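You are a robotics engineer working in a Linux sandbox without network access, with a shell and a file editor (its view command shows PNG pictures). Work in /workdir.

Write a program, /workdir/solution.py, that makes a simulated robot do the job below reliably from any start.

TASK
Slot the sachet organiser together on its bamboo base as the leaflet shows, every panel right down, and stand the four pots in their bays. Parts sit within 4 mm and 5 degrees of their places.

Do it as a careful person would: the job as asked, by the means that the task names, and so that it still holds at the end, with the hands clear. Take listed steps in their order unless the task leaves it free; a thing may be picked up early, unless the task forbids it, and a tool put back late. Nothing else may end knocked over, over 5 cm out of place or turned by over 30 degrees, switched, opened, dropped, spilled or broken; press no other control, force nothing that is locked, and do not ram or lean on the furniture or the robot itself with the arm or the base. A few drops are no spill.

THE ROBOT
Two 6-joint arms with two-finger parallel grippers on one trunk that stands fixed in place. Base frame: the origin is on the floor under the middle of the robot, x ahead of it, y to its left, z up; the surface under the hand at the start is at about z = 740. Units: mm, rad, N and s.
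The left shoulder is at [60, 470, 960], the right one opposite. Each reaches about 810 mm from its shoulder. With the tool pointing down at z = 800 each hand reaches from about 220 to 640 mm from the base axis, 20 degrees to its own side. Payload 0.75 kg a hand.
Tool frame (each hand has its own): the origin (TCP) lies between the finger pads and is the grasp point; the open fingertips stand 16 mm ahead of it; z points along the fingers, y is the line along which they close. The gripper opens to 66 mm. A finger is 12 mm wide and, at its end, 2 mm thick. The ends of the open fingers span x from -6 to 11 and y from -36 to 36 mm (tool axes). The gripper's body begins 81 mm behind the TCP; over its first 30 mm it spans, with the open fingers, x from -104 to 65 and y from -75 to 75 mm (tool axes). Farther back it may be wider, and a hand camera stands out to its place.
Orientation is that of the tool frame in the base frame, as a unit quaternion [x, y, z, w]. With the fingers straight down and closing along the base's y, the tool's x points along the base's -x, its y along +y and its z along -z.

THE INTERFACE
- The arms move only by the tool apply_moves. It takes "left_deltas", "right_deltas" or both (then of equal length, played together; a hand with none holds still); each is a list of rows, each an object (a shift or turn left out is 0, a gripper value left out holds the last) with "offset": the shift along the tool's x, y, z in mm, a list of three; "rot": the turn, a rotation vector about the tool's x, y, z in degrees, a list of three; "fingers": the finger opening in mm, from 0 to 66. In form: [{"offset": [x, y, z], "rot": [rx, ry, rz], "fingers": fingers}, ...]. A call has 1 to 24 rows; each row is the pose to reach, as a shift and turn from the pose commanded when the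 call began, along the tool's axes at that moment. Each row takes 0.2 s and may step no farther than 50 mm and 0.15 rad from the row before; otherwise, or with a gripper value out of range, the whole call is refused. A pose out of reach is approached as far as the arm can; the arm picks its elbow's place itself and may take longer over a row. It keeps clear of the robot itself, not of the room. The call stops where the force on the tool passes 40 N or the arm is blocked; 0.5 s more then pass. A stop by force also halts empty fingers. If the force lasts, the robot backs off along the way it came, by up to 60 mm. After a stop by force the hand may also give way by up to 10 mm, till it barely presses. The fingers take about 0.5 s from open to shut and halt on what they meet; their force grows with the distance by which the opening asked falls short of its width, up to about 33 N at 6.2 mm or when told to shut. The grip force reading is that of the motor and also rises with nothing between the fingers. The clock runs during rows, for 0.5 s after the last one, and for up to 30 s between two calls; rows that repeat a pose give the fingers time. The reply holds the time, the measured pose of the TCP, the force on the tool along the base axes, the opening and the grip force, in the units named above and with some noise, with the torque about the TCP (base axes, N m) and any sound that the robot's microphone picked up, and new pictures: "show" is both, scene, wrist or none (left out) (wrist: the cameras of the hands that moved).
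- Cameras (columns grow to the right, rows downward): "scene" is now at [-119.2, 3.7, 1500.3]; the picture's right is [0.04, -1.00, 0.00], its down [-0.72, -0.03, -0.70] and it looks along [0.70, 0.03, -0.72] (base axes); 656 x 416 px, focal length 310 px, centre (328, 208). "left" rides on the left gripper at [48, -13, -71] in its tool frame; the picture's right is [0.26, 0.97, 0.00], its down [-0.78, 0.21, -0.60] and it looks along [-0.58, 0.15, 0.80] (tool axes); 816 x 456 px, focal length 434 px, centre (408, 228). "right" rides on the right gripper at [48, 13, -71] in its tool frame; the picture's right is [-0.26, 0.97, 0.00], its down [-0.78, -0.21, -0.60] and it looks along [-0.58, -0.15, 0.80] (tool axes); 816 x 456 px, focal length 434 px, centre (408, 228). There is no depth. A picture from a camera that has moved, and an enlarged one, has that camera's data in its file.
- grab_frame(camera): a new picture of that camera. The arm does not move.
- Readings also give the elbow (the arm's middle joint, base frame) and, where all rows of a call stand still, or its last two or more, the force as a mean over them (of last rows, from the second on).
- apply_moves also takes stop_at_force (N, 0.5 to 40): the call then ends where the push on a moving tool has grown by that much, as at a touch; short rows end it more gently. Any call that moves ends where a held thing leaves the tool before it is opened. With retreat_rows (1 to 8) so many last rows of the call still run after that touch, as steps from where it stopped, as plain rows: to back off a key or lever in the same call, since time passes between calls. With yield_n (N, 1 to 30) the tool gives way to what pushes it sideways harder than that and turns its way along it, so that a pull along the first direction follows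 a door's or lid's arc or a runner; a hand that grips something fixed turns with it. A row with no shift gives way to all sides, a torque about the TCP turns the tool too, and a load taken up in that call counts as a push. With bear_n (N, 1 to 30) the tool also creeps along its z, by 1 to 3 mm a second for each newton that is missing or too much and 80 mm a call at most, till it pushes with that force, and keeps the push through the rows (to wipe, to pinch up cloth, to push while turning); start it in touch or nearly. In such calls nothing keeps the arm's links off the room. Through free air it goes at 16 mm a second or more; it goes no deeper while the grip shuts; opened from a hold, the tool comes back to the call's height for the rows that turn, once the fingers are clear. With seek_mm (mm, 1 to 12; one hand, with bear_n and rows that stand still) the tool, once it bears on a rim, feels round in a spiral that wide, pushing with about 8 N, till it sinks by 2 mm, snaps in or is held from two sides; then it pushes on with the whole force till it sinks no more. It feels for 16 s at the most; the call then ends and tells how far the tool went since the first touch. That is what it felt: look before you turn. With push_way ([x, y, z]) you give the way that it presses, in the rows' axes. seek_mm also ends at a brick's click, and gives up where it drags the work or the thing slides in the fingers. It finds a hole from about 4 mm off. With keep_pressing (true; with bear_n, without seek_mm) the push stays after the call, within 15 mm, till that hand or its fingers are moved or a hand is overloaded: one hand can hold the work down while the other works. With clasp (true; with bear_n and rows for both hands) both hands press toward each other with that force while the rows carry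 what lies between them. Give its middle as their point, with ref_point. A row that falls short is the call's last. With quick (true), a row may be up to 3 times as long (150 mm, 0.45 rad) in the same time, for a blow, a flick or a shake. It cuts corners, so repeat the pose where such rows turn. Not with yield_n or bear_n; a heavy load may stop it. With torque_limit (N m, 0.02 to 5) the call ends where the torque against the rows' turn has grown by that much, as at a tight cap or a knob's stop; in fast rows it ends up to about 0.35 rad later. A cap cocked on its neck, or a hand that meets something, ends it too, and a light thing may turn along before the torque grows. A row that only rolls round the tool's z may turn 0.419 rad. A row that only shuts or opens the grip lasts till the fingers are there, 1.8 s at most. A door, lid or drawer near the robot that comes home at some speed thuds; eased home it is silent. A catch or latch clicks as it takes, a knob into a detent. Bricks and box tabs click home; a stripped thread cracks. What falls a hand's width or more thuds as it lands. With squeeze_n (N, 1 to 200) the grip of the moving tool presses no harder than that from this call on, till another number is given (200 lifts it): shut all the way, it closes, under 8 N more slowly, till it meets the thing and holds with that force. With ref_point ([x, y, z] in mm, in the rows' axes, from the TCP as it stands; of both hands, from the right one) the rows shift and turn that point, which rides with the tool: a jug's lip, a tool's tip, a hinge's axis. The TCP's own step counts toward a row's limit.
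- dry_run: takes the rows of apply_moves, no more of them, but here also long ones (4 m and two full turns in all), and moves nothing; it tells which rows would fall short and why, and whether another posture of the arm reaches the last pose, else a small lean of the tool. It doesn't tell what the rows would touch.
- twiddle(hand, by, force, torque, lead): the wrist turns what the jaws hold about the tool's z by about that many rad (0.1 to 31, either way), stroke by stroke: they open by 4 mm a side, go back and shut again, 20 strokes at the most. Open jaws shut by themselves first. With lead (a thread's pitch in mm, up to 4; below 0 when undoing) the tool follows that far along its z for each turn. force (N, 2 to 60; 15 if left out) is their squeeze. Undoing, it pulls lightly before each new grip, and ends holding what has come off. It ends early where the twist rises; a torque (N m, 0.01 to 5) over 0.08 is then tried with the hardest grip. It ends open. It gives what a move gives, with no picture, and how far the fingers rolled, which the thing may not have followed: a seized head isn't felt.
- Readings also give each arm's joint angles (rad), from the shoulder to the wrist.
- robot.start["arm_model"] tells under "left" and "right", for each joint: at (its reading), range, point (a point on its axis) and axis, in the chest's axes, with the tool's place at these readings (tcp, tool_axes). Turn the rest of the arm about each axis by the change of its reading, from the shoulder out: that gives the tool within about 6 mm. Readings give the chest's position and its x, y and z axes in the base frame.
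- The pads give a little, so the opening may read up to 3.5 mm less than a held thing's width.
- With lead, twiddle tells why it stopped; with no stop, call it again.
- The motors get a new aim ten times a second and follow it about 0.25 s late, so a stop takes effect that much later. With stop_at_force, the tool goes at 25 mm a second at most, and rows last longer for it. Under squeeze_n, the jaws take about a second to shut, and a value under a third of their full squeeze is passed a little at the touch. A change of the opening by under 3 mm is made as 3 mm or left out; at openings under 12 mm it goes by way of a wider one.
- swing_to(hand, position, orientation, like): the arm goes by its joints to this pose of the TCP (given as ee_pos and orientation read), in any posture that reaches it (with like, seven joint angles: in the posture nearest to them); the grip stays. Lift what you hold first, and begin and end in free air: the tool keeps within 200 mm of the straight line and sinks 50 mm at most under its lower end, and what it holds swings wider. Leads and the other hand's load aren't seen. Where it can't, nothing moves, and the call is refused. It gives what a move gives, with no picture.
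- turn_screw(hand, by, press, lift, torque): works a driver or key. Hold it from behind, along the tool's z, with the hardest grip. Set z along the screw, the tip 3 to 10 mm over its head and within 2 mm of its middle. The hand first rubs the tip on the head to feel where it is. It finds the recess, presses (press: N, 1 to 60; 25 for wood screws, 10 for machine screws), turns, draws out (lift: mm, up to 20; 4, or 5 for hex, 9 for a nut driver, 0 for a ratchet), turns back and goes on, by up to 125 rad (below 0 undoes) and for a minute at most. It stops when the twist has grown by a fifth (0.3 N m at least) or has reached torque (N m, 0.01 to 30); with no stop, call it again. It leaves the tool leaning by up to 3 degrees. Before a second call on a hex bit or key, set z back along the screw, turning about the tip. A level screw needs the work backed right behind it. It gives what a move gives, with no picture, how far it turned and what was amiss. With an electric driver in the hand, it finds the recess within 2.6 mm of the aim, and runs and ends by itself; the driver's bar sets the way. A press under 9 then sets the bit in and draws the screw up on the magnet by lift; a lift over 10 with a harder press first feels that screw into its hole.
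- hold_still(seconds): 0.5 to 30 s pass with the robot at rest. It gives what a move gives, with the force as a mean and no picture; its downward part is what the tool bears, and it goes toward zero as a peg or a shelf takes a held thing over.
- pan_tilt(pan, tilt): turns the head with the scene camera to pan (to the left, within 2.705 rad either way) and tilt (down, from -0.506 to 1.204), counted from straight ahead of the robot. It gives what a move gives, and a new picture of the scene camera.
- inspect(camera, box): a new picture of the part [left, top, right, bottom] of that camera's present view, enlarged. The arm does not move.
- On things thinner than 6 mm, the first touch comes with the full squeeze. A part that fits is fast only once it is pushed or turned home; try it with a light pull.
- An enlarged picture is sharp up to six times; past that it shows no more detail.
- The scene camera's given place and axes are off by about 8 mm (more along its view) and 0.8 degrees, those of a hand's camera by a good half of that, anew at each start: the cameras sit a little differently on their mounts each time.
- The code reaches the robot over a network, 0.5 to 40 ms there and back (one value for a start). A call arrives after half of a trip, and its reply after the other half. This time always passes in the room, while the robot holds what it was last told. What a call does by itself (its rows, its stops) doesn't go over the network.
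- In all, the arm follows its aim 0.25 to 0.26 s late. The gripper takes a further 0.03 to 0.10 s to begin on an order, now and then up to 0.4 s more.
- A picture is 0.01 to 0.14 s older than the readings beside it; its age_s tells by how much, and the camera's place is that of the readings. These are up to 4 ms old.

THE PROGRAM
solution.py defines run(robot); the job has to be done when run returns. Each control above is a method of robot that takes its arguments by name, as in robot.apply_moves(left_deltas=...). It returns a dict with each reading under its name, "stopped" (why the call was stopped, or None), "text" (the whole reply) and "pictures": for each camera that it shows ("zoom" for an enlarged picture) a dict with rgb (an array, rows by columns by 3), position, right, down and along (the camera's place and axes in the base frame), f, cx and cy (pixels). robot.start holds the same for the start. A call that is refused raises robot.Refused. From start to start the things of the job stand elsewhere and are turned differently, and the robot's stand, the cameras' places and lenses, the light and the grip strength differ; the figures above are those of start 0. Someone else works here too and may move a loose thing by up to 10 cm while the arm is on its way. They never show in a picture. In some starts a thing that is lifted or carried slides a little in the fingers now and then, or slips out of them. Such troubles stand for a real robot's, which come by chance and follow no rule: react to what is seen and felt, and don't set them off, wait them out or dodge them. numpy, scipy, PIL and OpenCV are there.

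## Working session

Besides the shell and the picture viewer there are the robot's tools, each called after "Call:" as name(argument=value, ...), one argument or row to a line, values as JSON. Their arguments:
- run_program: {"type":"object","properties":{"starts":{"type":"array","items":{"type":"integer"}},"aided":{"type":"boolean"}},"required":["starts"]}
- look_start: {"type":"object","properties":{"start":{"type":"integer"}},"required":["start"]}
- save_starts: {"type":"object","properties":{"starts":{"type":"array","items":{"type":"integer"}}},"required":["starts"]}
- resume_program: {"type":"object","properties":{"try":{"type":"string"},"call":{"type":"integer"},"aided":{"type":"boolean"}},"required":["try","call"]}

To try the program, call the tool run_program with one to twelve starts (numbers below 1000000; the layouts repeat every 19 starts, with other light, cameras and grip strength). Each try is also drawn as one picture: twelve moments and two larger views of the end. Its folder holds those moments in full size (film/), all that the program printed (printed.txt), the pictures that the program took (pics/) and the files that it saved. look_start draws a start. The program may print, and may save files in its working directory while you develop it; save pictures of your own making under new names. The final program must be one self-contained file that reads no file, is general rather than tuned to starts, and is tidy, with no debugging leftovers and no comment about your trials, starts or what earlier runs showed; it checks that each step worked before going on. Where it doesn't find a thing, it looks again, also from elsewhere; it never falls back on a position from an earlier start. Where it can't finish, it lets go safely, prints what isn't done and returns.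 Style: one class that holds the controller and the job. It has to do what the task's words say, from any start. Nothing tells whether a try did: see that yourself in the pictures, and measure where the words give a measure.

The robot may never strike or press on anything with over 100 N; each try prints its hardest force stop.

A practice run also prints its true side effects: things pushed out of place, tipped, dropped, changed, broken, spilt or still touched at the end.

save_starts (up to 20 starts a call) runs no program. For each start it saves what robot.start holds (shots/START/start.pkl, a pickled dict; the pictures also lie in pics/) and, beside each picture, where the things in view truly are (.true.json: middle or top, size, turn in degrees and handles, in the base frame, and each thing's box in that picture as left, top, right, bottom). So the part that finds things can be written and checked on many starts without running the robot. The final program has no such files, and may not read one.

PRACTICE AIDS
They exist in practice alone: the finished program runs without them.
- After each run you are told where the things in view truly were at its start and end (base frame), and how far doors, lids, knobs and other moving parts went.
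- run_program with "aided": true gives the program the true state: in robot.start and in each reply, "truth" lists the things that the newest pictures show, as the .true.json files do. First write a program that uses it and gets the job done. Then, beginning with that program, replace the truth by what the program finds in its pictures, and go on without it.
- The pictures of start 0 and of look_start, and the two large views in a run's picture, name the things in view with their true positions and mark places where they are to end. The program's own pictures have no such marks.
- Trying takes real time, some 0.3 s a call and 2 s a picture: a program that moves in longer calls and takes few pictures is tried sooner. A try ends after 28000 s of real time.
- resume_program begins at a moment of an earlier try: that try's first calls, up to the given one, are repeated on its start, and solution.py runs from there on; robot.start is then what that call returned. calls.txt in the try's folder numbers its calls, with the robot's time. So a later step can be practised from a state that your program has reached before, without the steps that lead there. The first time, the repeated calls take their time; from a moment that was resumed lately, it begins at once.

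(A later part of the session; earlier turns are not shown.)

Call:
run_program(
  starts=[0,1,2,3],
  aided=true,
)

```text
start 0: the program ran to its end; ended at 595 s after 389 calls; force stops 0; side effects: sc wall front is still touched; sc wall back is still touched; picture: runs/015_start0/film.png
truly, at the start (base frame, mm): organiser base middle [453.0, 147.0, 749.0], turned -83.0 degrees; organiser divider middle [483.0, 497.0, 800.0], turned -86.0 degrees; organiser divider middle [485.0, 459.0, 800.0], turned -86.0 degrees; organiser divider middle [487.0, 421.0, 800.0], turned -86.0 degrees; organiser divider middle [490.0, 383.0, 800.0], turned -86.0 degrees; organiser divider middle [492.0, 345.0, 800.0], turned -86.0 degrees; notched organiser wall middle [435.0, -105.0, 767.0], turned 0.0 degrees; low organiser wall middle [435.0, -185.0, 778.0], turned 0.0 degrees; tall organiser wall middle [435.0, -145.0, 790.0], turned 0.0 degrees; yellow sugar pot middle [476.0, -358.0, 799.0], turned 63.0 degrees; green tea pot middle [301.0, 203.0, 799.0], turned -95.0 degrees; blue coffee pot middle [368.0, -274.0, 799.0], turned 91.0 degrees; red straw pot middle [298.0, -32.0, 799.0], turned -17.0 degrees; wall holder middle [435.0, -145.0, 748.0], turned -90.0 degrees; divider holder middle [487.0, 421.0, 749.0], turned -86.0 degrees; leaflet middle [727.0, 16.0, 873.0], turned -93.0 degrees
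truly, at the end (base frame, mm): organiser base middle [280.0, 129.0, 749.0], turned -104.0 degrees; organiser divider middle [248.0, 10.0, 801.0], turned -104.0 degrees; organiser divider middle [264.0, 70.0, 800.0], turned -104.0 degrees; organiser divider middle [279.0, 130.0, 800.0], turned -104.0 degrees; organiser divider middle [295.0, 190.0, 800.0], turned -104.0 degrees; organiser divider middle [311.0, 250.0, 800.0], turned -104.0 degrees; notched organiser wall middle [327.0, 56.0, 853.0], turned 75.0 degrees; low organiser wall middle [279.0, 130.0, 793.0], turned 75.0 degrees; tall organiser wall middle [339.0, 115.0, 805.0], turned 75.0 degrees; yellow sugar pot middle [309.0, 502.0, 799.0], turned -172.0 degrees; green tea pot middle [289.0, 370.0, 799.0], turned -113.0 degrees; blue coffee pot middle [368.0, -274.0, 799.0], turned 91.0 degrees; red straw pot middle [291.0, -399.0, 799.0], turned -73.0 degrees; wall holder middle [433.0, -148.0, 748.0], turned -89.0 degrees; divider holder middle [487.0, 421.0, 749.0], turned -86.0 degrees; leaflet middle [727.0, 16.0, 873.0], turned -93.0 degrees
EXC Trouble('the base is not where it was') after ['p6']

start 1: the program ran to its end; ended at 547 s after 362 calls; force stops 1, the hardest at 40 N; side effects: sc wall back is still touched; picture: runs/015_start1/film.png
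truly, at the start (base frame, mm): organiser base middle [477.0, 36.0, 749.0], turned -89.0 degrees; organiser divider middle [552.0, 411.0, 800.0], turned -124.0 degrees; organiser divider middle [531.0, 379.0, 800.0], turned -124.0 degrees; organiser divider middle [510.0, 347.0, 800.0], turned -124.0 degrees; organiser divider middle [489.0, 316.0, 800.0], turned -124.0 degrees; organiser divider middle [467.0, 284.0, 800.0], turned -124.0 degrees; notched organiser wall middle [508.0, -197.0, 767.0], turned -19.0 degrees; low organiser wall middle [483.0, -273.0, 778.0], turned -19.0 degrees; tall organiser wall middle [495.0, -235.0, 790.0], turned -19.0 degrees; yellow sugar pot middle [572.0, -436.0, 799.0], turned 94.0 degrees; green tea pot middle [335.0, 173.0, 799.0], turned 0.0 degrees; blue coffee pot middle [468.0, -470.0, 799.0], turned 48.0 degrees; red straw pot middle [334.0, 8.0, 799.0], turned 128.0 degrees; wall holder middle [495.0, -235.0, 748.0], turned -109.0 degrees; divider holder middle [510.0, 347.0, 749.0], turned -124.0 degrees
truly, at the end (base frame, mm): organiser base middle [418.0, 48.0, 749.0], turned -108.0 degrees; organiser divider middle [381.0, -69.0, 800.0], turned -107.0 degrees; organiser divider middle [401.0, -12.0, 802.0], turned -108.0 degrees; organiser divider middle [420.0, 46.0, 803.0], turned -108.0 degrees; organiser divider middle [440.0, 106.0, 805.0], turned -107.0 degrees; organiser divider middle [456.0, 167.0, 801.0], turned -107.0 degrees; notched organiser wall middle [508.0, -197.0, 767.0], turned -19.0 degrees; low organiser wall middle [483.0, -273.0, 778.0], turned -19.0 degrees; tall organiser wall middle [482.0, 29.0, 851.0], turned 72.0 degrees; yellow sugar pot middle [409.0, 516.0, 799.0], turned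 -172.0 degrees; green tea pot middle [345.0, 396.0, 799.0], turned -15.0 degrees; blue coffee pot middle [468.0, -470.0, 799.0], turned 48.0 degrees; red straw pot middle [343.0, -355.0, 799.0], turned 112.0 degrees; divider holder middle [510.0, 347.0, 749.0], turned -124.0 degrees; wall holder middle [495.0, -235.0, 748.0], turned -109.0 degrees; leaflet middle [792.0, -13.0, 873.0], turned -87.0 degrees
EXC Trouble('the right arm was stopped: stopped in row 4 (right hand): the force on the tool passed its limit at 40 N (the readings are from after the stop); the commanded pose is now the measured one') after ['p4']

start 2: the program ran to its end; ended at 519 s after 340 calls; force stops 0; side effects: sc wall back is still touched; picture: runs/015_start2/film.png
truly, at the start (base frame, mm): organiser base middle [521.0, 94.0, 749.0], turned -78.0 degrees; organiser divider middle [409.0, 495.0, 800.0], turned -77.0 degrees; organiser divider middle [418.0, 458.0, 800.0], turned -77.0 degrees; organiser divider middle [427.0, 421.0, 800.0], turned -77.0 degrees; organiser divider middle [435.0, 384.0, 800.0], turned -77.0 degrees; organiser divider middle [444.0, 347.0, 800.0], turned -77.0 degrees; notched organiser wall middle [555.0, -124.0, 767.0], turned 2.0 degrees; low organiser wall middle [558.0, -204.0, 778.0], turned 2.0 degrees; tall organiser wall middle [557.0, -164.0, 790.0], turned 2.0 degrees; yellow sugar pot middle [545.0, -309.0, 799.0], turned 74.0 degrees; green tea pot middle [333.0, 192.0, 799.0], turned -99.0 degrees; blue coffee pot middle [410.0, -377.0, 799.0], turned -151.0 degrees; red straw pot middle [347.0, 98.0, 799.0], turned -63.0 degrees; divider holder middle [427.0, 421.0, 749.0], turned -77.0 degrees; wall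 holder middle [557.0, -164.0, 748.0], turned -88.0 degrees
truly, at the end (base frame, mm): organiser base middle [400.0, 76.0, 749.0], turned -102.0 degrees; organiser divider middle [374.0, -44.0, 800.0], turned -102.0 degrees; organiser divider middle [387.0, 16.0, 800.0], turned -102.0 degrees; organiser divider middle [400.0, 77.0, 800.0], turned -102.0 degrees; organiser divider middle [412.0, 138.0, 800.0], turned -102.0 degrees; organiser divider middle [425.0, 198.0, 800.0], turned -102.0 degrees; notched organiser wall middle [555.0, -124.0, 767.0], turned 2.0 degrees; low organiser wall middle [558.0, -204.0, 778.0], turned 2.0 degrees; tall organiser wall middle [460.0, 64.0, 804.0], turned 78.0 degrees; yellow sugar pot middle [493.0, 631.0, 799.0], turned -159.0 degrees; green tea pot middle [346.0, 614.0, 799.0], turned -63.0 degrees; blue coffee pot middle [410.0, -377.0, 799.0], turned -151.0 degrees; red straw pot middle [342.0, -276.0, 799.0], turned -55.0 degrees; divider holder middle [427.0, 421.0, 749.0], turned -77.0 degrees; wall holder middle [557.0, -164.0, 748.0], turned -88.0 degrees; leaflet middle [831.0, 164.0, 873.0], turned -86.0 degrees
EXC Trouble('the base is not where it was') after ['p4']

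start 3: the program ran to its end; ended at 504 s after 313 calls; force stops 0; side effects: sc wall back is still touched; picture: runs/015_start3/film.png
truly, at the start (base frame, mm): organiser base middle [489.0, 161.0, 749.0], turned -94.0 degrees; organiser divider middle [529.0, 558.0, 800.0], turned -81.0 degrees; organiser divider middle [535.0, 521.0, 800.0], turned -81.0 degrees; organiser divider middle [541.0, 483.0, 800.0], turned -81.0 degrees; organiser divider middle [546.0, 445.0, 800.0], turned -81.0 degrees; organiser divider middle [552.0, 408.0, 800.0], turned -81.0 degrees; notched organiser wall middle [527.0, -68.0, 767.0], turned 6.0 degrees; low organiser wall middle [536.0, -148.0, 778.0], turned 6.0 degrees; tall organiser wall middle [532.0, -108.0, 790.0], turned 6.0 degrees; yellow sugar pot middle [589.0, -250.0, 799.0], turned 24.0 degrees; green tea pot middle [330.0, 157.0, 799.0], turned -162.0 degrees; blue coffee pot middle [456.0, -288.0, 799.0], turned -127.0 degrees; red straw pot middle [326.0, 25.0, 799.0], turned 55.0 degrees; divider holder middle [541.0, 483.0, 749.0], turned -81.0 degrees
truly, at the end (base frame, mm): organiser base middle [380.0, 122.0, 749.0], turned -89.0 degrees; organiser divider middle [382.0, -1.0, 800.0], turned -89.0 degrees; organiser divider middle [381.0, 61.0, 800.0], turned -89.0 degrees; organiser divider middle [381.0, 123.0, 800.0], turned -89.0 degrees; organiser divider middle [380.0, 185.0, 800.0], turned -89.0 degrees; organiser divider middle [379.0, 247.0, 800.0], turned -89.0 degrees; notched organiser wall middle [527.0, -68.0, 767.0], turned 6.0 degrees; low organiser wall middle [536.0, -148.0, 778.0], turned 6.0 degrees; tall organiser wall middle [443.0, 123.0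, 804.0], turned 91.0 degrees; yellow sugar pot middle [338.0, 639.0, 799.0], turned 121.0 degrees; green tea pot middle [336.0, 397.0, 799.0], turned -105.0 degrees; blue coffee pot middle [456.0, -288.0, 799.0], turned -127.0 degrees; red straw pot middle [357.0, 527.0, 799.0], turned 101.0 degrees; wall holder middle [532.0, -108.0, 748.0], turned -84.0 degrees; divider holder middle [541.0, 483.0, 749.0], turned -81.0 degrees; leaflet middle [840.0, 79.0, 873.0], turned -96.0 degrees
EXC Trouble('the base is not where it was') after ['p4']
```

```bash
cd /workdir; ls; wc -l src/*
```

```text
__pycache__
an1.py
cal.pkl
cfg.json
dev.py
devrun.py
dump.py
kin.py
lay.py
lib0.py
mk.py
mont.py
ovm.py
pics
rect.py
runs
shots
solution.py
src
start0
t1.py
t10.py
t11.py
t12.py
t13.py
t14.py
t15.py
t16.py
t17.py
t18.py
t19.py
t2.py
t20.py
t21.py
t22.py
t3.py
t4.py
t5.py
t6.out
t6.py
t7.py
t8.py
t9.py
tab.py
w0.py
w1.py
w2.py
x1.py
x2.py
x3.py
   77 src/a_head.py
   81 src/b_geom.py
  160 src/c_shapes.py
  206 src/d_fit.py
  171 src/e_arm.py
  200 src/f_look.py
   60 src/g_path.py
  120 src/h_plan.py
  230 src/i_move.py
 1305 total
```

```bash
cd /workdir; cat src/a_head.py src/b_geom.py src/c_shapes.py
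```

```text
"""Slots the sachet organiser together on its bamboo base and stands the four pots in their bays.

The program keeps a model of the table and the parts and fits its edges to the pictures. The same
fits calibrate the arms, whose readings are some degrees off. The base is drawn to where both arms
reach it, and every part is aligned over its place by two cameras before it is lowered.
Lengths are in mm, poses are 4 x 4 matrices, and a twist is (shift, rotation vector).
"""
from itertools import permutations, product
from types import SimpleNamespace

import cv2
import numpy as np
from scipy.optimize import least_squares
from scipy.spatial import ConvexHull
from scipy.spatial.transform import Rotation


class Record(SimpleNamespace):
    """Named fields; two records are the same only if they are one object."""

    __eq__, __ne__, __hash__ = object.__eq__, object.__ne__, object.__hash__


HANDS = ("left", "right")
OTHER = {"left": "right", "right": "left"}
SIDE = {"left": 1, "right": -1}
TABLE_Z = 740.0
TABLE_SIZE = (700.0, 1200.0, 25.0)

# The parts. A panel's x runs along it, y through it and z up from the edge that rests on the base.
PITCH = 62.0
PANEL = 4.0
BASE_SIZE = (296.0, 168.0, 18.0)
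GROOVE = (4.9, 111.0)
TAB = (110.0, 14.0, 3.0)
SLOT = (5.3, 2.4, 4.0)
DIVIDER = Record(length=152.0, front=40.0, back=97.0)
WALL_LENGTH = 276.0
WALLS = {"tall": (92.0, PITCH), "low": (69.0, 0.0), "notched": (46.0, -PITCH)}
NOTCH = (31.0, 22.0, 11.0)
POT = Record(width=55.0, height=118.0, radius=5.0, taper=0.965)
POT_COLOURS = ("yellow", "green", "blue", "red")
DIVIDER_HOLDER = Record(size=(190.0, 130.0, 18.0), pitch=38.0)
WALL_HOLDER = Record(size=(125.0, 290.0, 16.0), depth=12.0, slots={"notched": -40.0, "tall": 0.0, "low": 40.0})

# Colours as (log R/G, log B/G) in neutral light.
CHROMA = {"table": (-0.12, 0.06), "grey": (0.0, -0.01), "bamboo": (0.28, -0.48), "red": (0.8, -0.08),
          "green": (-0.43, -0.35), "blue": (-0.33, 0.56), "yellow": (0.22, -0.8)}

# The gripper's fingers in the tool frame, for the finger on the +y side with its pad at y = 0.
FINGER_EDGES = (((4.5, 0, 16), (-4.5, 0, 16)), ((-4.83, -0.13, 16), (-19.1, 3.87, -24)),
                ((4.83, 1.7, 16), (10.91, 14.94, -14)))
FINGER_HULLS = (((5, 0, 16), (-5, 0, 16), (5, 2, 16), (-5, 2, 16), (-28, 6, -50), (16, 5, -40), (16, 27, -40),
                 (-22, 27, -45)),
                ((16, 5, -37), (16, 30, -38), (24, 5, -48), (24, 35, -46), (24, 35, -58), (24, 6, -58),
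                 (-26, 33, -52), (-28, 6, -50), (14, 8, -78), (14, 38, -78), (-29, 8, -78), (-26, 38, -78)))
HAND_BOXES = (((-36, 24), (-77, 77), (-112, -78)), ((-32, 30), (-36, 36), (-215, -110)),
              ((20, 64), (-28, 28), (-105, -72)), ((-106, -30), (-28, 28), (-140, -90)))
ARM_RADIUS = 32.0

# The arms: the wrist's reach from the shoulder, and the angles by which the joints sag and lag.
REACH, EASY_REACH, MIN_REACH = 598.0, 560.0, 170.0
SAG = np.array([0, 0, -11, 0, 0, 0]) * 1e-3
FRICTION = np.array([5, 0, 7, 2, 1.5, 4.5]) * 1e-3
SHOULDER_SAG, SHOULDER_FRICTION = -4.0e-5, 2.3e-5
REVERSAL = 2.5e-3
ARM_ERROR_MEAN = np.r_[np.zeros(6), 3.7, 0, -1, np.zeros(9)]
ARM_ERROR_SPREAD = np.r_[np.full(6, 0.03), 0.7, 0.7, 1.5, np.full(3, 0.005), 12, 10, 3, 0.005, 0.005, 0.012]
OPEN = 66.0
FINGERTIP = 16.0
HOVER = 16.0


class Trouble(Exception):
    """A step did not work."""



def pose(x=0.0, y=0.0, z=0.0, yaw=0.0, pitch=0.0, roll=0.0):
    """A pose from a place and turns about z, then y, then x, in degrees."""
    T = np.eye(4)
    T[:3, :3] = Rotation.from_euler("ZYX", [yaw, pitch, roll], degrees=True).as_matrix()
    T[:3, 3] = x, y, z
    return T


def downward(x=0.0, y=0.0, z=0.0, yaw=0.0, tilt=0.0):
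    """A tool pose with the fingers down, tilted toward the heading yaw, and the camera behind them."""
    return pose(x, y, z, yaw, 180 - tilt)


def from_twist(twist):
    T = np.eye(4)
    T[:3, :3] = Rotation.from_rotvec(twist[3:]).as_matrix()
    T[:3, 3] = twist[:3]
    return T


def to_twist(T):
    return np.r_[T[:3, 3], Rotation.from_matrix(T[:3, :3]).as_rotvec()]


def inverse(T):
    out = np.eye(4)
    out[:3, :3] = T[:3, :3].T
    out[:3, 3] = -T[:3, :3].T @ T[:3, 3]
    return out


def transform(T, points):
    return np.asarray(points, float) @ T[:3, :3].T + T[:3, 3]


def shifted(T, shift):
    """The pose T moved along the world's axes."""
    out = T.copy()
    out[:3, 3] += shift
    return out


def between(A, B, share):
    """The pose that lies this share of the way from A to B."""
    return A @ from_twist(share * to_twist(inverse(A) @ B))


def heading(T):
    return np.degrees(np.arctan2(T[1, 0], T[0, 0]))


def spread(x=0.0, y=0.0, z=0.0, roll=0.0, pitch=0.0, yaw=0.0):
    """Twists of one standard deviation, as columns; angles in degrees."""
    sigma = np.r_[x, y, z, np.radians([roll, pitch, yaw])]
    return np.diag(sigma)[:, sigma > 0]


def rectangle(length, width, radius=0.0, centre=(0.0, 0.0)):
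    """An anticlockwise outline, with rounded corners if a radius is given."""
    points = []
    for k, (sx, sy) in enumerate(((1, 1), (-1, 1), (-1, -1), (1, -1))):
        for a in np.radians(90 * k + np.linspace(0, 90, 7 if radius else 1)):
            points.append((sx * (length / 2 - radius) + radius * np.cos(a),
                           sy * (width / 2 - radius) + radius * np.sin(a)))
    return np.array(points) + centre

def hinge(axis, angle, point=np.zeros(3)):
    """A turn about an axis through a point."""
    K = np.array([[0, -axis[2], axis[1]], [axis[2], 0, -axis[0]], [-axis[1], axis[0], 0]])
    T = np.eye(4)
    T[:3, :3] += np.sin(angle) * K + (1 - np.cos(angle)) * K @ K
    T[:3, 3] = point - T[:3, :3] @ point
    return T


def angle_about(axis, a, b):
    """The turn about the axis that takes direction a toward direction b."""
    return np.arctan2(np.linalg.det([axis, a, b]), a @ b - (a @ axis) * (b @ axis))



class Organiser:
    """The controller and the job."""

    def __init__(self, robot):
        self.robot = robot
        self.random = np.random.default_rng(0)
        self.reading = {}
        self.head = self.new_camera("scene", None)
        self.hands = {name: self.new_hand(name) for name in HANDS}
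        self.left, self.right = self.hands.values()
        self.take_reading(robot.start)
        self.things = []
        self.table = self.node("table", pose(600, 0, TABLE_Z), None, self.block_shape(TABLE_SIZE, "table"))
        grooves = [rectangle(*GROOVE, 0, (k * PITCH, 0)) for k in range(-2, 3)]
        self.base = self.board("base", BASE_SIZE, "bamboo", grooves)
        self.divider_holder = self.board("divider holder", DIVIDER_HOLDER.size, "grey")
        self.wall_holder = self.board("wall holder", WALL_HOLDER.size, "grey")
        self.dividers = [self.node("divider", pose(k * DIVIDER_HOLDER.pitch, yaw=90), self.divider_holder,
                                   self.divider_shape()) for k in range(2, -3, -1)]
        self.walls = [self.node(kind + " wall", pose(WALL_HOLDER.slots[kind], 0, -WALL_HOLDER.depth, 90),
                                self.wall_holder, self.wall_shape(kind)) for kind in WALLS]
        self.pots = [self.node(colour + " pot", pose(z=TABLE_Z), None, self.pot_shape(colour))
                     for colour in POT_COLOURS]
        self.parts = [*self.dividers, *self.walls, *self.pots]

    def board(self, name, size, colour, grooves=()):
        return self.node(name, pose(z=TABLE_Z + size[2], yaw=-90), None, self.block_shape(size, colour, grooves))

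    # ------------------------------------------------------------------ shapes

    @staticmethod
    def edge(a, b, inner, outer, marking=False, step=1.0):
        """Samples of the edge from a to b between two faces with the given normals."""
        a, b = np.array(a, float), np.array(b, float)
        length = np.linalg.norm(b - a)
        count = max(1, int((length - 1.6) / step))
        along = 0.5 + (np.arange(count) - (count - 1) / 2) * step / length
        row = np.r_[(b - a) / length, inner, outer, marking]
        return np.c_[a + along[:, None] * (b - a), np.tile(row, (count, 1))]

    def rim(self, outline, z, up, marking=False, shortest=3.0):
        """The edges round a flat face whose material lies on the left of the outline."""
        edges = []
        for a, b in zip(outline, np.roll(outline, -1, axis=0)):
            d = b - a
            if np.hypot(*d) >= shortest:
                side = np.array([d[1], -d[0], 0]) / np.hypot(*d)
                edges.append(self.edge([*a, z], [*b, z], [0, 0, up], side, marking))
        return edges

    def posts(self, outline, low, high, taper=1.0):
        """The upright edges of a prism whose foot is smaller by the factor taper."""
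        d = np.roll(outline, -1, axis=0) - outline
        side = np.c_[d[:, 1], -d[:, 0], np.zeros(len(d))] / np.hypot(*d.T)[:, None]
        return [self.edge([*p * taper, low], [*p, high], side[k - 1], side[k]) for k, p in enumerate(outline)]

    @staticmethod
    def prism(outline, low, high, edges, colour, frame=np.eye(4)):
        """A shape: its edge samples, and a raster of its outline to tell what it hides."""
        corner = outline.min(axis=0)
        raster = np.zeros((np.ptp(outline, axis=0)[::-1] * 2 + 2).astype(int), np.uint8)
        cv2.fillPoly(raster, [np.round((outline - corner) * 2).astype(np.int32)], 1)
        e, R = np.vstack(edges), frame[:3, :3]
        corners = np.vstack([np.c_[outline, np.full(len(outline), z)] for z in (low, high)])
        return Record(points=transform(frame, e[:, :3]), tangent=e[:, 3:6] @ R.T, inner=e[:, 6:9] @ R.T,
                      outer=e[:, 9:12] @ R.T, marking=e[:, 12] > 0, colour=colour, frame=frame, raster=raster,
                      low=np.r_[corner, low], high=np.r_[outline.max(axis=0), high],
                      corners=transform(frame, corners))

    def panel_shape(self, outline):
        outline = np.array(outline, float)
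        edges = self.rim(outline, PANEL / 2, 1) + self.rim(outline, -PANEL / 2, -1)
        return self.prism(outline, -PANEL / 2, PANEL / 2, edges, "black", pose(roll=90))

    @staticmethod
    def divider_top(x):
        return DIVIDER.front + (DIVIDER.back - DIVIDER.front) * (x / DIVIDER.length + 0.5)

    def divider_shape(self):
        end, tab, depth, cut = DIVIDER.length / 2, TAB[0] / 2, TAB[1], TAB[2]
        half, flare, mouth = SLOT[0] / 2, SLOT[1], SLOT[2]
        top = self.divider_top
        outline = [(-end, 0), (-tab, 0), (-tab, cut - depth), (cut - tab, -depth), (tab - cut, -depth),
                   (tab, cut - depth), (tab, 0), (end, 0), (end, top(end))]
        for height, x in WALLS.values():
            floor = height / 2 - 0.5
            outline += [(x + half + flare, top(x + half + flare)), (x + half, top(x + half) - mouth),
                        (x + half, floor), (x - half, floor),
                        (x - half, top(x - half) - mouth), (x - half - flare, top(x - half - flare))]
        return self.panel_shape(outline + [(-end, top(-end))])

    def wall_shape(self, kind):
        end, height = WALL_LENGTH / 2, WALLS[kind][0]
        half, flare, mouth = SLOT[0] / 2, SLOT[1], SLOT[2]
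        outline = [(-end, 0)]
        for x in np.arange(-2, 3) * PITCH:
            outline += [(x - half - flare, 0), (x - half, mouth), (x - half, height / 2 + 0.5),
                        (x + half, height / 2 + 0.5), (x + half, mouth), (x + half + flare, 0)]
        outline += [(end, 0), (end, height)]
        if kind == "notched":
            width, depth, radius = NOTCH
            for x in np.arange(1.5, -2, -1) * PITCH:
                round_end = rectangle(width, 2 * depth, radius, (x, height))[:13:-1]
                outline += [(x + width / 2, height), *round_end, (x - width / 2, height)]
        return self.panel_shape(outline + [(-end, height)])

    def block_shape(self, size, colour, grooves=()):
        """A board whose origin is the middle of its top."""
        outline = rectangle(*size[:2])
        edges = self.rim(outline, 0, 1, marking=colour != "grey")
        if colour != "table":
            edges += self.posts(outline, -size[2], 0) + self.rim(outline, -size[2], -1)
        for groove in grooves:
            edges += self.rim(groove[::-1], 0, 1, marking=True)
        return self.prism(outline, -size[2], 0, edges, colour)

    def pot_shape(self, colour):
        outline = rectangle(POT.width, POT.width, POT.radius)
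        edges = self.rim(outline, POT.height, 1) + self.rim(outline * POT.taper, 0, -1)
        edges += self.posts(outline, 4, POT.height - 2, POT.taper)
        return self.prism(outline, 0, POT.height, edges, colour)

    def finger_shape(self, side):
        """The outline of a fingertip as the hand's own camera sees it."""
        tip, inner, outer = np.array(FINGER_EDGES) * [1, side, 1]
        pad = [0, -side, 0]
        edges = [self.edge(*tip, pad, [0, 0, 1], True), self.edge(*inner, pad, [-1, 0, 0], True),
                 self.edge(*outer, [1, 0, 0], [0, side, 0], True)]
        return self.prism(rectangle(1, 1), 0, 0, edges, "black")

    # ------------------------------------------------------------------ the scene graph

    @staticmethod
    def node(name, T=np.eye(4), parent=None, shape=None):
        return Record(name=name, T=T.copy(), parent=parent, shape=shape)

    def place_of(self, node):
        return node.T if node.parent is None else self.place_of(node.parent) @ node.T

    def attach(self, node, parent):
        """Makes a node ride on another one from where it now is."""
        T = self.place_of(node)
        node.parent, node.T = parent, T if parent is None else inverse(self.place_of(parent)) @ T

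    def family(self, root):
        """The root and the parts that ride on it."""
        return [root] + [part for part in self.parts if part.parent is root]

    def outline_of(self, things):
        """Points along the things' edges, in the world."""
        return np.vstack([np.empty((0, 3))] + [transform(self.place_of(thing), thing.shape.points[::3])
                                               for thing in things])

    @staticmethod
    def rides_on(node, ancestor):
        while node is not None and node is not ancestor:
            node = node.parent
        return node is not None
```

```bash
cd /workdir; cat src/d_fit.py src/e_arm.py
```

```text
    # ------------------------------------------------------------------ fitting the model to pictures

    def as_view(self, picture, camera):
        rgb = cv2.GaussianBlur(np.asarray(picture["rgb"], np.float32), (0, 0), 0.7)
        view = Record(rgb=rgb, camera=camera, f=picture["f"], centre=np.array([picture["cx"], picture["cy"]]),
                      size=np.array(rgb.shape[1::-1]), extra=[])
        view.robot_depth = self.robot_depth(view)
        return view

    @staticmethod
    def camera_pose(picture):
        T = np.eye(4)
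        T[:3, :3] = Rotation.from_matrix(np.array([picture[k] for k in ("right", "down", "along")]).T).as_matrix()
        T[:3, 3] = picture["position"]
        return T

    def project(self, view, points):
        """Pixels and depths of points in the world."""
        p = transform(inverse(self.place_of(view.camera)), points)
        depth = np.maximum(p[..., 2], 1.0)
        return view.centre + view.f * p[..., :2] / depth[..., None], depth

    def hidden_by(self, thing, eye, points):
        """Which of the points the thing hides from the eye."""
        shape = thing.shape
        to_local = inverse(self.place_of(thing) @ shape.frame)
        start, ray = transform(to_local, points), (eye - points) @ to_local[:3, :3].T
        ray = ray / np.linalg.norm(ray, axis=1)[:, None] + 1e-9
        a, b = (shape.low + 0.1 - start) / ray, (shape.high - 0.1 - start) / ray
        enter, leave = np.maximum(np.minimum(a, b).max(axis=1), 1.2), np.maximum(a, b).min(axis=1)
        hidden = leave > enter
        if hidden.any():
            t = enter[hidden, None] + np.linspace(0.1, 0.9, 5) * (leave - enter)[hidden, None]
            cell = (start[hidden, None, :2] + t[..., None] * ray[hidden, None, :2] - shape.low[:2]) * 2 + 0.5
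            hidden[hidden] = shape.raster[cell[..., 1].astype(int), cell[..., 0].astype(int)].sum(axis=1) > 1
        return hidden

    def visible_edges(self, view, thing):
        """The thing's edge samples that the view shows, with their outward normals in the picture."""
        shape, T = thing.shape, self.place_of(thing)
        eye = self.place_of(view.camera)[:3, 3]
        ray = shape.points - transform(inverse(T), eye)
        ray /= np.linalg.norm(ray, axis=1)[:, None]
        inner, outer = -(ray * shape.inner).sum(axis=1), -(ray * shape.outer).sum(axis=1)
        outline = (inner > 0) != (outer > 0)
        crease = (np.minimum(inner, outer) > 0.03) & (shape.colour == "black")
        points = transform(T, shape.points)
        pixel, depth = self.project(view, points)
        keep = np.where(shape.marking, inner > 0, outline | crease) & (depth > 20)
        keep &= ((pixel > 4) & (pixel < view.size - 4)).all(axis=1)
        tangent = self.project(view, points + shape.tangent @ T[:3, :3].T)[0] - pixel
        scale = np.linalg.norm(tangent, axis=1) + 1e-9
        stride = np.maximum(1, np.round(5 / scale)).astype(int)
        index = np.flatnonzero(keep & (np.arange(len(keep)) % stride == 0) & (scale > 0.15 * view.f / depth))
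        if thing.name != "finger":
            cell = pixel[index].astype(int)
            index = index[depth[index] < view.robot_depth[cell[:, 1], cell[:, 0]]]
            for other in self.things:
                if len(index) and (other is not thing or shape.colour == "black"):
                    index = index[~self.hidden_by(other, eye, points[index])]
        tangent = tangent[index] / scale[index, None]
        normal = np.c_[tangent[:, 1], -tangent[:, 0]]
        away = np.where((inner[index] > outer[index])[:, None] | shape.marking[index, None],
                        shape.outer[index], shape.inner[index])
        facing = np.where((inner[index] > outer[index])[:, None] | shape.marking[index, None],
                          shape.inner[index], shape.outer[index])
        off_face = away - facing * (away * facing).sum(axis=1)[:, None]
        outward = self.project(view, points[index] + off_face @ T[:3, :3].T)[0] - pixel[index]
        normal *= np.sign((normal * outward).sum(axis=1))[:, None]
        return Record(thing=thing, view=view, points=points[index], pixel=pixel[index], depth=depth[index],
                      normal=normal, crease=~(outline | shape.marking)[index])

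    @staticmethod
    def chroma(rgb):
        rgb = rgb + 8.0
        return np.log(np.stack([rgb[..., 0], rgb[..., 2]], axis=-1) / rgb[..., 1:2])

    def likeness(self, rgb, colour):
        """A measure that falls by about 1 or more across an outline from a thing of that colour."""
        if colour == "black":
            return -2.0 * np.log(rgb.mean(axis=-1) + 12)
        if colour == "bamboo":
            return (rgb[..., 0] - rgb[..., 2]) / 25
        chroma = self.chroma(rgb)
        if colour == "grey":
            return (chroma[..., 0] - chroma[..., 1]) / 0.15
        if colour == "table":
            return (chroma[..., 1] - chroma[..., 0]) / 0.3 + 2.0 * np.log(rgb.mean(axis=-1) + 12)
        return -np.linalg.norm(chroma - 1.5 * np.array(CHROMA[colour]), axis=-1) / 0.25

    def find_edges(self, edges, reach, count=5):
        """For each sample, the likeliest edges in the picture along its normal: offsets and weights."""
        steps = np.arange(-reach - 4, reach + 5)
        line = edges.pixel[:, None] + steps[:, None] * edges.normal[:, None] - 0.5
        profile = 0
        for side in (-1.5, 0, 1.5):
            at = (line + side * edges.normal[:, None, ::-1] * [1, -1]).astype(np.float32)
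            profile = profile + cv2.remap(edges.view.rgb, at, None, cv2.INTER_LINEAR,
                                          borderMode=cv2.BORDER_REPLICATE) / 3
        slope = np.linalg.norm(profile[:, 2:] - profile[:, :-2], axis=-1)[:, 2:-2]
        before, here, after = slope[:, :-2], slope[:, 1:-1], slope[:, 2:]
        like = self.likeness(profile, edges.thing.shape.colour)
        fall = like[:, 2:-6] - like[:, 6:-2]
        if edges.thing.shape.colour == "black":
            sense = np.clip(np.abs(fall), 0, 1) * np.where(edges.crease[:, None] | (fall < 0), 0.5, 1)
        else:
            sense = np.clip(fall, 0, 1)
        weight = sense * here ** 2 / (here ** 2 + 12 ** 2) * ((here > before) & (here >= after))
        offset = steps[4:-4] + 0.5 * (before - after) / np.minimum(before - 2 * here + after, -1e-6)
        best = np.argsort(-weight * (1 - 0.3 * np.abs(steps[4:-4]) / reach), axis=1)[:, :count]
        return np.take_along_axis(offset, best, 1), np.take_along_axis(weight, best, 1)

    def edge_jacobian(self, edges, free):
        """How far each sample moves along its normal, in pixels, for each free twist."""
        view = edges.view
        R = self.place_of(view.camera)[:3, :3]
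        inward = -((edges.pixel - view.centre) * edges.normal).sum(axis=1)
        gradient = np.c_[view.f * edges.normal, inward] / edges.depth[:, None] @ R.T
        blocks = []
        for node, basis in free:
            sign = self.rides_on(edges.thing, node) - self.rides_on(view.camera, node)
            T = self.place_of(node)
            moment = np.cross(edges.points - T[:3, 3], gradient)
            blocks.append(sign * np.c_[gradient @ T[:3, :3], moment @ T[:3, :3]] @ basis)
        return np.hstack(blocks)

    @staticmethod
    def settle_edges(jacobian, offset, weight, noise, share, guesses, total, widths):
        """Moves each guess to the nearest edges through narrowing windows; returns the best one."""
        unit = np.eye(len(total))
        for width in widths:
            variance = noise ** 2 + width ** 2
            gap = offset - (guesses @ jacobian.T)[..., None]
            pull = weight * np.exp(-0.5 * gap ** 2 / variance[:, None])
            found = pull.sum(axis=2)
            target = (pull * gap).sum(axis=2) / (found + 1e-9)
            w = share * found / (found + 0.12) / variance
            information = (jacobian.T * w[:, None, :]) @ jacobian + unit
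            score = (share * np.log1p(found / 0.12)).sum(axis=1) - 0.5 * ((guesses + total) ** 2).sum(axis=1)
            force = (w * target) @ jacobian - guesses - total
            guesses = guesses + np.linalg.solve(information, force[..., None])[..., 0]
        best = np.argmax(score)
        return guesses[best], information[best], score[best]

    def fit(self, views, things, free, guesses=24):
        """Moves the free nodes, each within its spread, until the things' edges lie on the pictures' edges.

        Returns for each thing the share and number of its samples that found an edge, and for
        each free node the covariance of its twist.
        """
        ends = np.cumsum([0] + [basis.shape[1] for _, basis in free])
        total, information, result = np.zeros(ends[-1]), np.eye(ends[-1]), Record(seen={}, cov={}, score=0.0)
        for turn in range(3):
            groups = [self.visible_edges(view, thing) for view in views for thing in things + view.extra]
            groups = [g for g in groups if len(g.depth) > 3]
            if not groups:
                break
            for g in groups:
                g.jacobian = self.edge_jacobian(g, free)
                g.doubt = np.linalg.norm(g.jacobian, axis=1) * (1, 0.15, 0.04)[turn]
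                g.offset, g.weight = self.find_edges(g, int(np.clip(3 * g.doubt.max(), 6, 110)))
                g.noise = np.hypot(0.55, 0.12 * g.view.f / g.depth)
                g.share = np.full(len(g.depth), min(1, 50 / len(g.depth)))
            jacobian, doubt, *data = (np.concatenate([getattr(g, key) for g in groups])
                                      for key in ("jacobian", "doubt", "offset", "weight", "noise", "share"))
            starts = self.random.normal(size=((guesses, guesses // 3 + 1, 1)[turn], ends[-1])) * (1, 0.15, 0)[turn]
            starts[0] = 0
            widths = [doubt * k for k in (0.5, 0.35, 0.25, 0.15, 0.1, 0.05, 0.02, 0, 0, 0)]
            step, information, result.score = self.settle_edges(jacobian, *data, starts, total, widths)
            total += step
            for (node, basis), a, b in zip(free, ends, ends[1:]):
                node.T = node.T @ from_twist(basis @ step[a:b])
            for g in groups:
                gap = np.abs(g.offset - (g.jacobian @ step)[:, None])
                g.found = ((gap < 2 * g.noise[:, None]) & (g.weight > 0.15)).any(axis=1)
        result.groups = groups
        for thing in things + [thing for view in views for thing in view.extra]:
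            found = np.concatenate([[]] + [g.found[~g.crease] for g in groups if g.thing is thing])
            result.seen[thing] = Record(share=found.mean() if len(found) else 0.0, count=len(found))
        covariance = np.linalg.inv(information)
        for (node, basis), a, b in zip(free, ends, ends[1:]):
            result.cov[node] = basis @ covariance[a:b, a:b] @ basis.T
        return result


    def robot_depth(self, view):
        """For each pixel, the depth beyond which the robot's own hands and arms hide things."""
        depth = np.full(view.size[::-1], 1e9, np.float32)
        hulls = []
        for hand in self.hands.values():
            tool = self.place_of(hand.tool)
            for side, part in product((1, -1), FINGER_HULLS):
                hulls.append(transform(tool, (np.array(part) + [0, hand.gap / 2, 0]) * [1, side, 1]))
            if view.camera is not hand.camera:
                hulls += [transform(tool, list(product(*box))) for box in HAND_BOXES]
                cube = ARM_RADIUS * np.array(list(product((-1, 1), repeat=3)))
                hulls += [np.vstack([a + cube, b + cube]) for a, b in zip(hand.links, hand.links[1:])]
        for hull in hulls:
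            pixel, distance = self.project(view, hull)
            if distance.max() > 1:
                mask = np.zeros(depth.shape, np.uint8)
                outline = cv2.convexHull(np.clip(pixel, -3e4, 3e4).astype(np.int32))
                cv2.fillConvexPoly(mask, outline, 1)
                cv2.polylines(mask, [outline], True, 1, 9)
                depth[mask > 0] = np.minimum(depth[mask > 0], distance.mean())
        return depth

    # ------------------------------------------------------------------ kinematics

    def new_hand(self, name):
        start = self.robot.start
        model = start["arm_model"][name]
        moving = [k for k, (low, high) in enumerate(model["range"]) if high > low]
        chest, home = pose(*start["chest position"]), pose(*model["tcp"])
        home[:3, :3] = Rotation.from_matrix(np.array(model["tool_axes"]).T).as_matrix()
        axes = np.array(model["axis"])[moving]
        tool = self.node("tool")
        hand = Record(name=name, moving=moving, at=np.array(model["at"])[moving], home=chest @ home,
                      limits=np.array(model["range"])[moving], points=transform(chest, model["point"])[moving],
                      axes=axes / np.linalg.norm(axes, axis=1)[:, None], tool=tool,
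                      camera=self.new_camera(name, tool), held=None, correction=np.eye(4),
                      command=None, sag=np.zeros(6), lag=np.zeros(6))
        read = pose(*start[name + "_ee_pos"])
        read[:3, :3] = Rotation.from_quat(start[name + "_orientation"]).as_matrix()
        hand.camera.T = inverse(read) @ hand.camera.T
        hand.wrist = transform(inverse(hand.home), hand.points[4])
        self.set_errors(hand, ARM_ERROR_MEAN)
        return hand

    @staticmethod
    def set_errors(hand, errors):
        """Takes an arm's calibration: its joints' zeros, its tool's offset and its mount's offset."""
        shoulder = pose(*hand.points[1])
        hand.zero, hand.tip = errors[:6], from_twist(errors[6:12])
        hand.mount = shoulder @ from_twist(errors[12:]) @ inverse(shoulder)
        hand.shoulder = hand.points[1] + errors[12:15]

    @staticmethod
    def forward(hand, q):
        """The nominal tool pose at joint angles q, with the joints' places and axes."""
        T, points, axes = np.eye(4), [], []
        for axis, point, angle in zip(hand.axes, hand.points, q - hand.at):
            points.append(transform(T, point))
            axes.append(T[:3, :3] @ axis)
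            T = T @ hinge(axis, angle, point)
        return T @ hand.home, np.array(points), np.array(axes)

    def jacobian(self, hand, q):
        T, points, axes = self.forward(hand, q)
        return np.vstack([np.cross(axes, T[:3, 3] - points).T, axes.T])

    def tool_at(self, hand, q):
        """Where the tool truly is when the joints read q."""
        return hand.correction @ hand.mount @ self.forward(hand, q + hand.zero)[0] @ hand.tip

    def joints_for(self, hand, T, reach=REACH):
        """The joint readings that truly put the tool at T, or None if it is out of reach."""
        T = inverse(hand.correction @ hand.mount) @ T @ inverse(hand.tip)
        a, (_, shoulder, elbow, _, home_wrist, _) = hand.axes, hand.points
        wrist = transform(T, hand.wrist) - shoulder
        upper, lower = elbow - shoulder, home_wrist - elbow
        if not MIN_REACH < np.linalg.norm(wrist) < reach:
            return None
        bend = (wrist @ wrist - upper @ upper - lower @ lower) / (2 * np.linalg.norm(upper) * np.linalg.norm(lower))
        turn = np.zeros(6)
        turn[0] = angle_about(a[0], home_wrist - shoulder, wrist)
        home_bend = angle_about(a[2], upper, lower)
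        turn[2] = np.sign(home_bend) * np.arccos(bend) - home_bend
        waist, forearm = hinge(a[0], turn[0])[:3, :3], hinge(a[2], turn[2])[:3, :3]
        turn[1] = angle_about(a[1], upper + forearm @ lower, waist.T @ wrist)
        rest = (waist @ hinge(a[1], turn[1])[:3, :3] @ forearm).T @ T[:3, :3] @ hand.home[:3, :3].T
        home_bend = angle_about(a[4], a[3], a[5])
        turn[4] = np.sign(home_bend) * np.arccos(np.clip(a[3] @ rest @ a[5], -1, 1)) - home_bend
        pitch = hinge(a[4], turn[4])[:3, :3]
        turn[3] = angle_about(a[3], pitch @ a[5], rest @ a[5])
        turn[5] = angle_about(a[5], a[4], (hinge(a[3], turn[3])[:3, :3] @ pitch).T @ rest @ a[4])
        q = (hand.at + turn - hand.zero + np.pi) % (2 * np.pi) - np.pi
        inside = ((q > hand.limits[:, 0] + 0.06) & (q < hand.limits[:, 1] - 0.06)).all()
        return q if inside and q[4] > 0.2 else None

    def take_reading(self, reply):
        reply = self.reading = {**self.reading, "stopped": None, **reply}
        for name, hand in self.hands.items():
            q = np.array(reply[name + "_joint angles"])[hand.moving]
            miss = np.array(reply[name + "_ee_pos"]) - self.forward(hand, q)[0][:3, 3]
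            slope = self.jacobian(hand, q)[:3]
            hand.q = q + slope.T @ np.linalg.solve(slope @ slope.T + 100 ** 2 * np.eye(3), miss)
            hand.gap = reply[name + "_finger_gap"]
            hand.tool.T = self.tool_at(hand, hand.q)
            hand.links = self.forward(hand, hand.q)[1][[1, 2, 4]]

    # ------------------------------------------------------------------ moving an arm

    def command_for(self, hand, q):
        """The pose to command so that the joints, which sag and lag, come to read q."""
        lever = np.linalg.norm((self.forward(hand, q)[0][:3, 3] - hand.points[1])[:2]) * np.eye(6)[1]
        sag, friction = SAG + SHOULDER_SAG * lever, FRICTION + SHOULDER_FRICTION * lever
        return self.forward(hand, q + sag + hand.sag + friction * hand.lag)[0]

    def take_command(self, hand):
        """Makes the arm's commanded pose known again, by commanding the pose that it holds."""
        hand.lag = np.zeros(6)
        T = self.command_for(hand, hand.q)
        self.take_reading(self.robot.swing_to(hand=hand.name, position=T[:3, 3].tolist(),
                                              orientation=Rotation.from_matrix(T[:3, :3]).as_quat().tolist()))
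        hand.command, hand.aim = T, hand.q

    def drive(self, hand, path, fingers=None):
        """Leads the joints through a path, one entry a row."""
        commands = []
        for q in path:
            hand.lag = np.clip(hand.lag + (q - hand.aim) / REVERSAL, -1, 1)
            hand.aim = q
            commands.append(self.command_for(hand, q))
        for first in range(0, len(commands), 24):
            rows = []
            for T in commands[first:first + 24]:
                twist = to_twist(inverse(hand.command) @ T)
                rows.append({"offset": twist[:3].tolist(), "rot": np.degrees(twist[3:]).tolist()})
                if fingers is not None:
                    rows[-1]["fingers"] = float(fingers)
            self.take_reading(self.robot.apply_moves(**{hand.name + "_deltas": rows}))
            hand.command = T
            stopped = self.reading["stopped"]
            if stopped:
                self.take_command(hand)
                raise Trouble(f"the {hand.name} arm was stopped: {stopped}")

    def follow(self, hand, corners, pace, fingers=None):
        """Drives along straight joint moves between the corners, at most pace mm a row, easing in and out."""
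        path = np.vstack([np.linspace(a, b, 8, endpoint=False) for a, b in zip(corners, corners[1:])] + corners[-1:])
        poses = [self.forward(hand, q)[0] for q in path]
        steps = np.array([to_twist(inverse(A) @ B) for A, B in zip(poses, poses[1:])])
        length = np.maximum(np.linalg.norm(steps[:, :3], axis=1), 330 * np.linalg.norm(steps[:, 3:], axis=1))
        length = np.r_[0, np.cumsum(length + 1e-6)]
        count = int(length[-1] / pace) + 3
        speed = np.minimum(3, np.minimum(np.arange(count) + 1, count - np.arange(count)))
        at = np.cumsum(speed) / speed.sum() * length[-1]
        self.drive(hand, np.array([np.interp(at, length, joint) for joint in path.T]).T, fingers)

    def reachable(self, hand, T):
        q = self.joints_for(hand, T)
        if q is None:
            raise Trouble(f"the {hand.name} hand cannot reach {T[:3, 3].round()}")
        return q

    def glide(self, hand, *poses, pace=8.0, fingers=None):
        """Moves the tool along straight lines through the poses."""
        poses = [self.tool_at(hand, hand.aim), *poses]
        corners = [self.reachable(hand, between(A, B, share))
                   for A, B in zip(poses, poses[1:]) for share in (0.25, 0.5, 0.75, 1)]
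        self.follow(hand, [hand.aim] + corners, pace, fingers)

    def settle(self, hand, T, tolerance=1.2, point=(0, 0, 0), weights=(1, 1, 0.6)):
        """Brings the tool to T in free air, until a point that rides on it is within the tolerance.

        A joint that is asked for a tiny step sticks and then jumps too far. So the wrist is left
        as it is when nearly right, and the arm's joints make up for it by creeping.
        """
        goal = self.reachable(hand, T)
        for _ in range(10):
            lever = hand.tool.T[:3, :3] @ point
            miss = transform(T, point) - hand.tool.T[:3, 3] - lever
            step = goal - hand.q
            step[3:] *= np.abs(step[3:]) > 0.0055
            if np.linalg.norm(miss * weights) < tolerance and not step[3:].any():
                break
            slope = self.jacobian(hand, hand.q)
            slope = slope[:3] + np.cross(slope[3:].T, lever).T
            step[:3] = np.linalg.solve(slope[:, :3], miss - slope[:, 3:] @ step[3:])
            hand.aim, hand.lag = hand.q, np.zeros(6)
            self.drive(hand, [hand.q + step] * (3 if np.abs(step).max() > 2 * REVERSAL else 6))
            hand.sag = np.clip(hand.sag + 0.5 * (hand.aim - hand.q), -0.03, 0.03)
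        hand.aim = hand.q

    def set_fingers(self, hand, opening):
        self.drive(hand, [hand.aim] * 4, opening)
```

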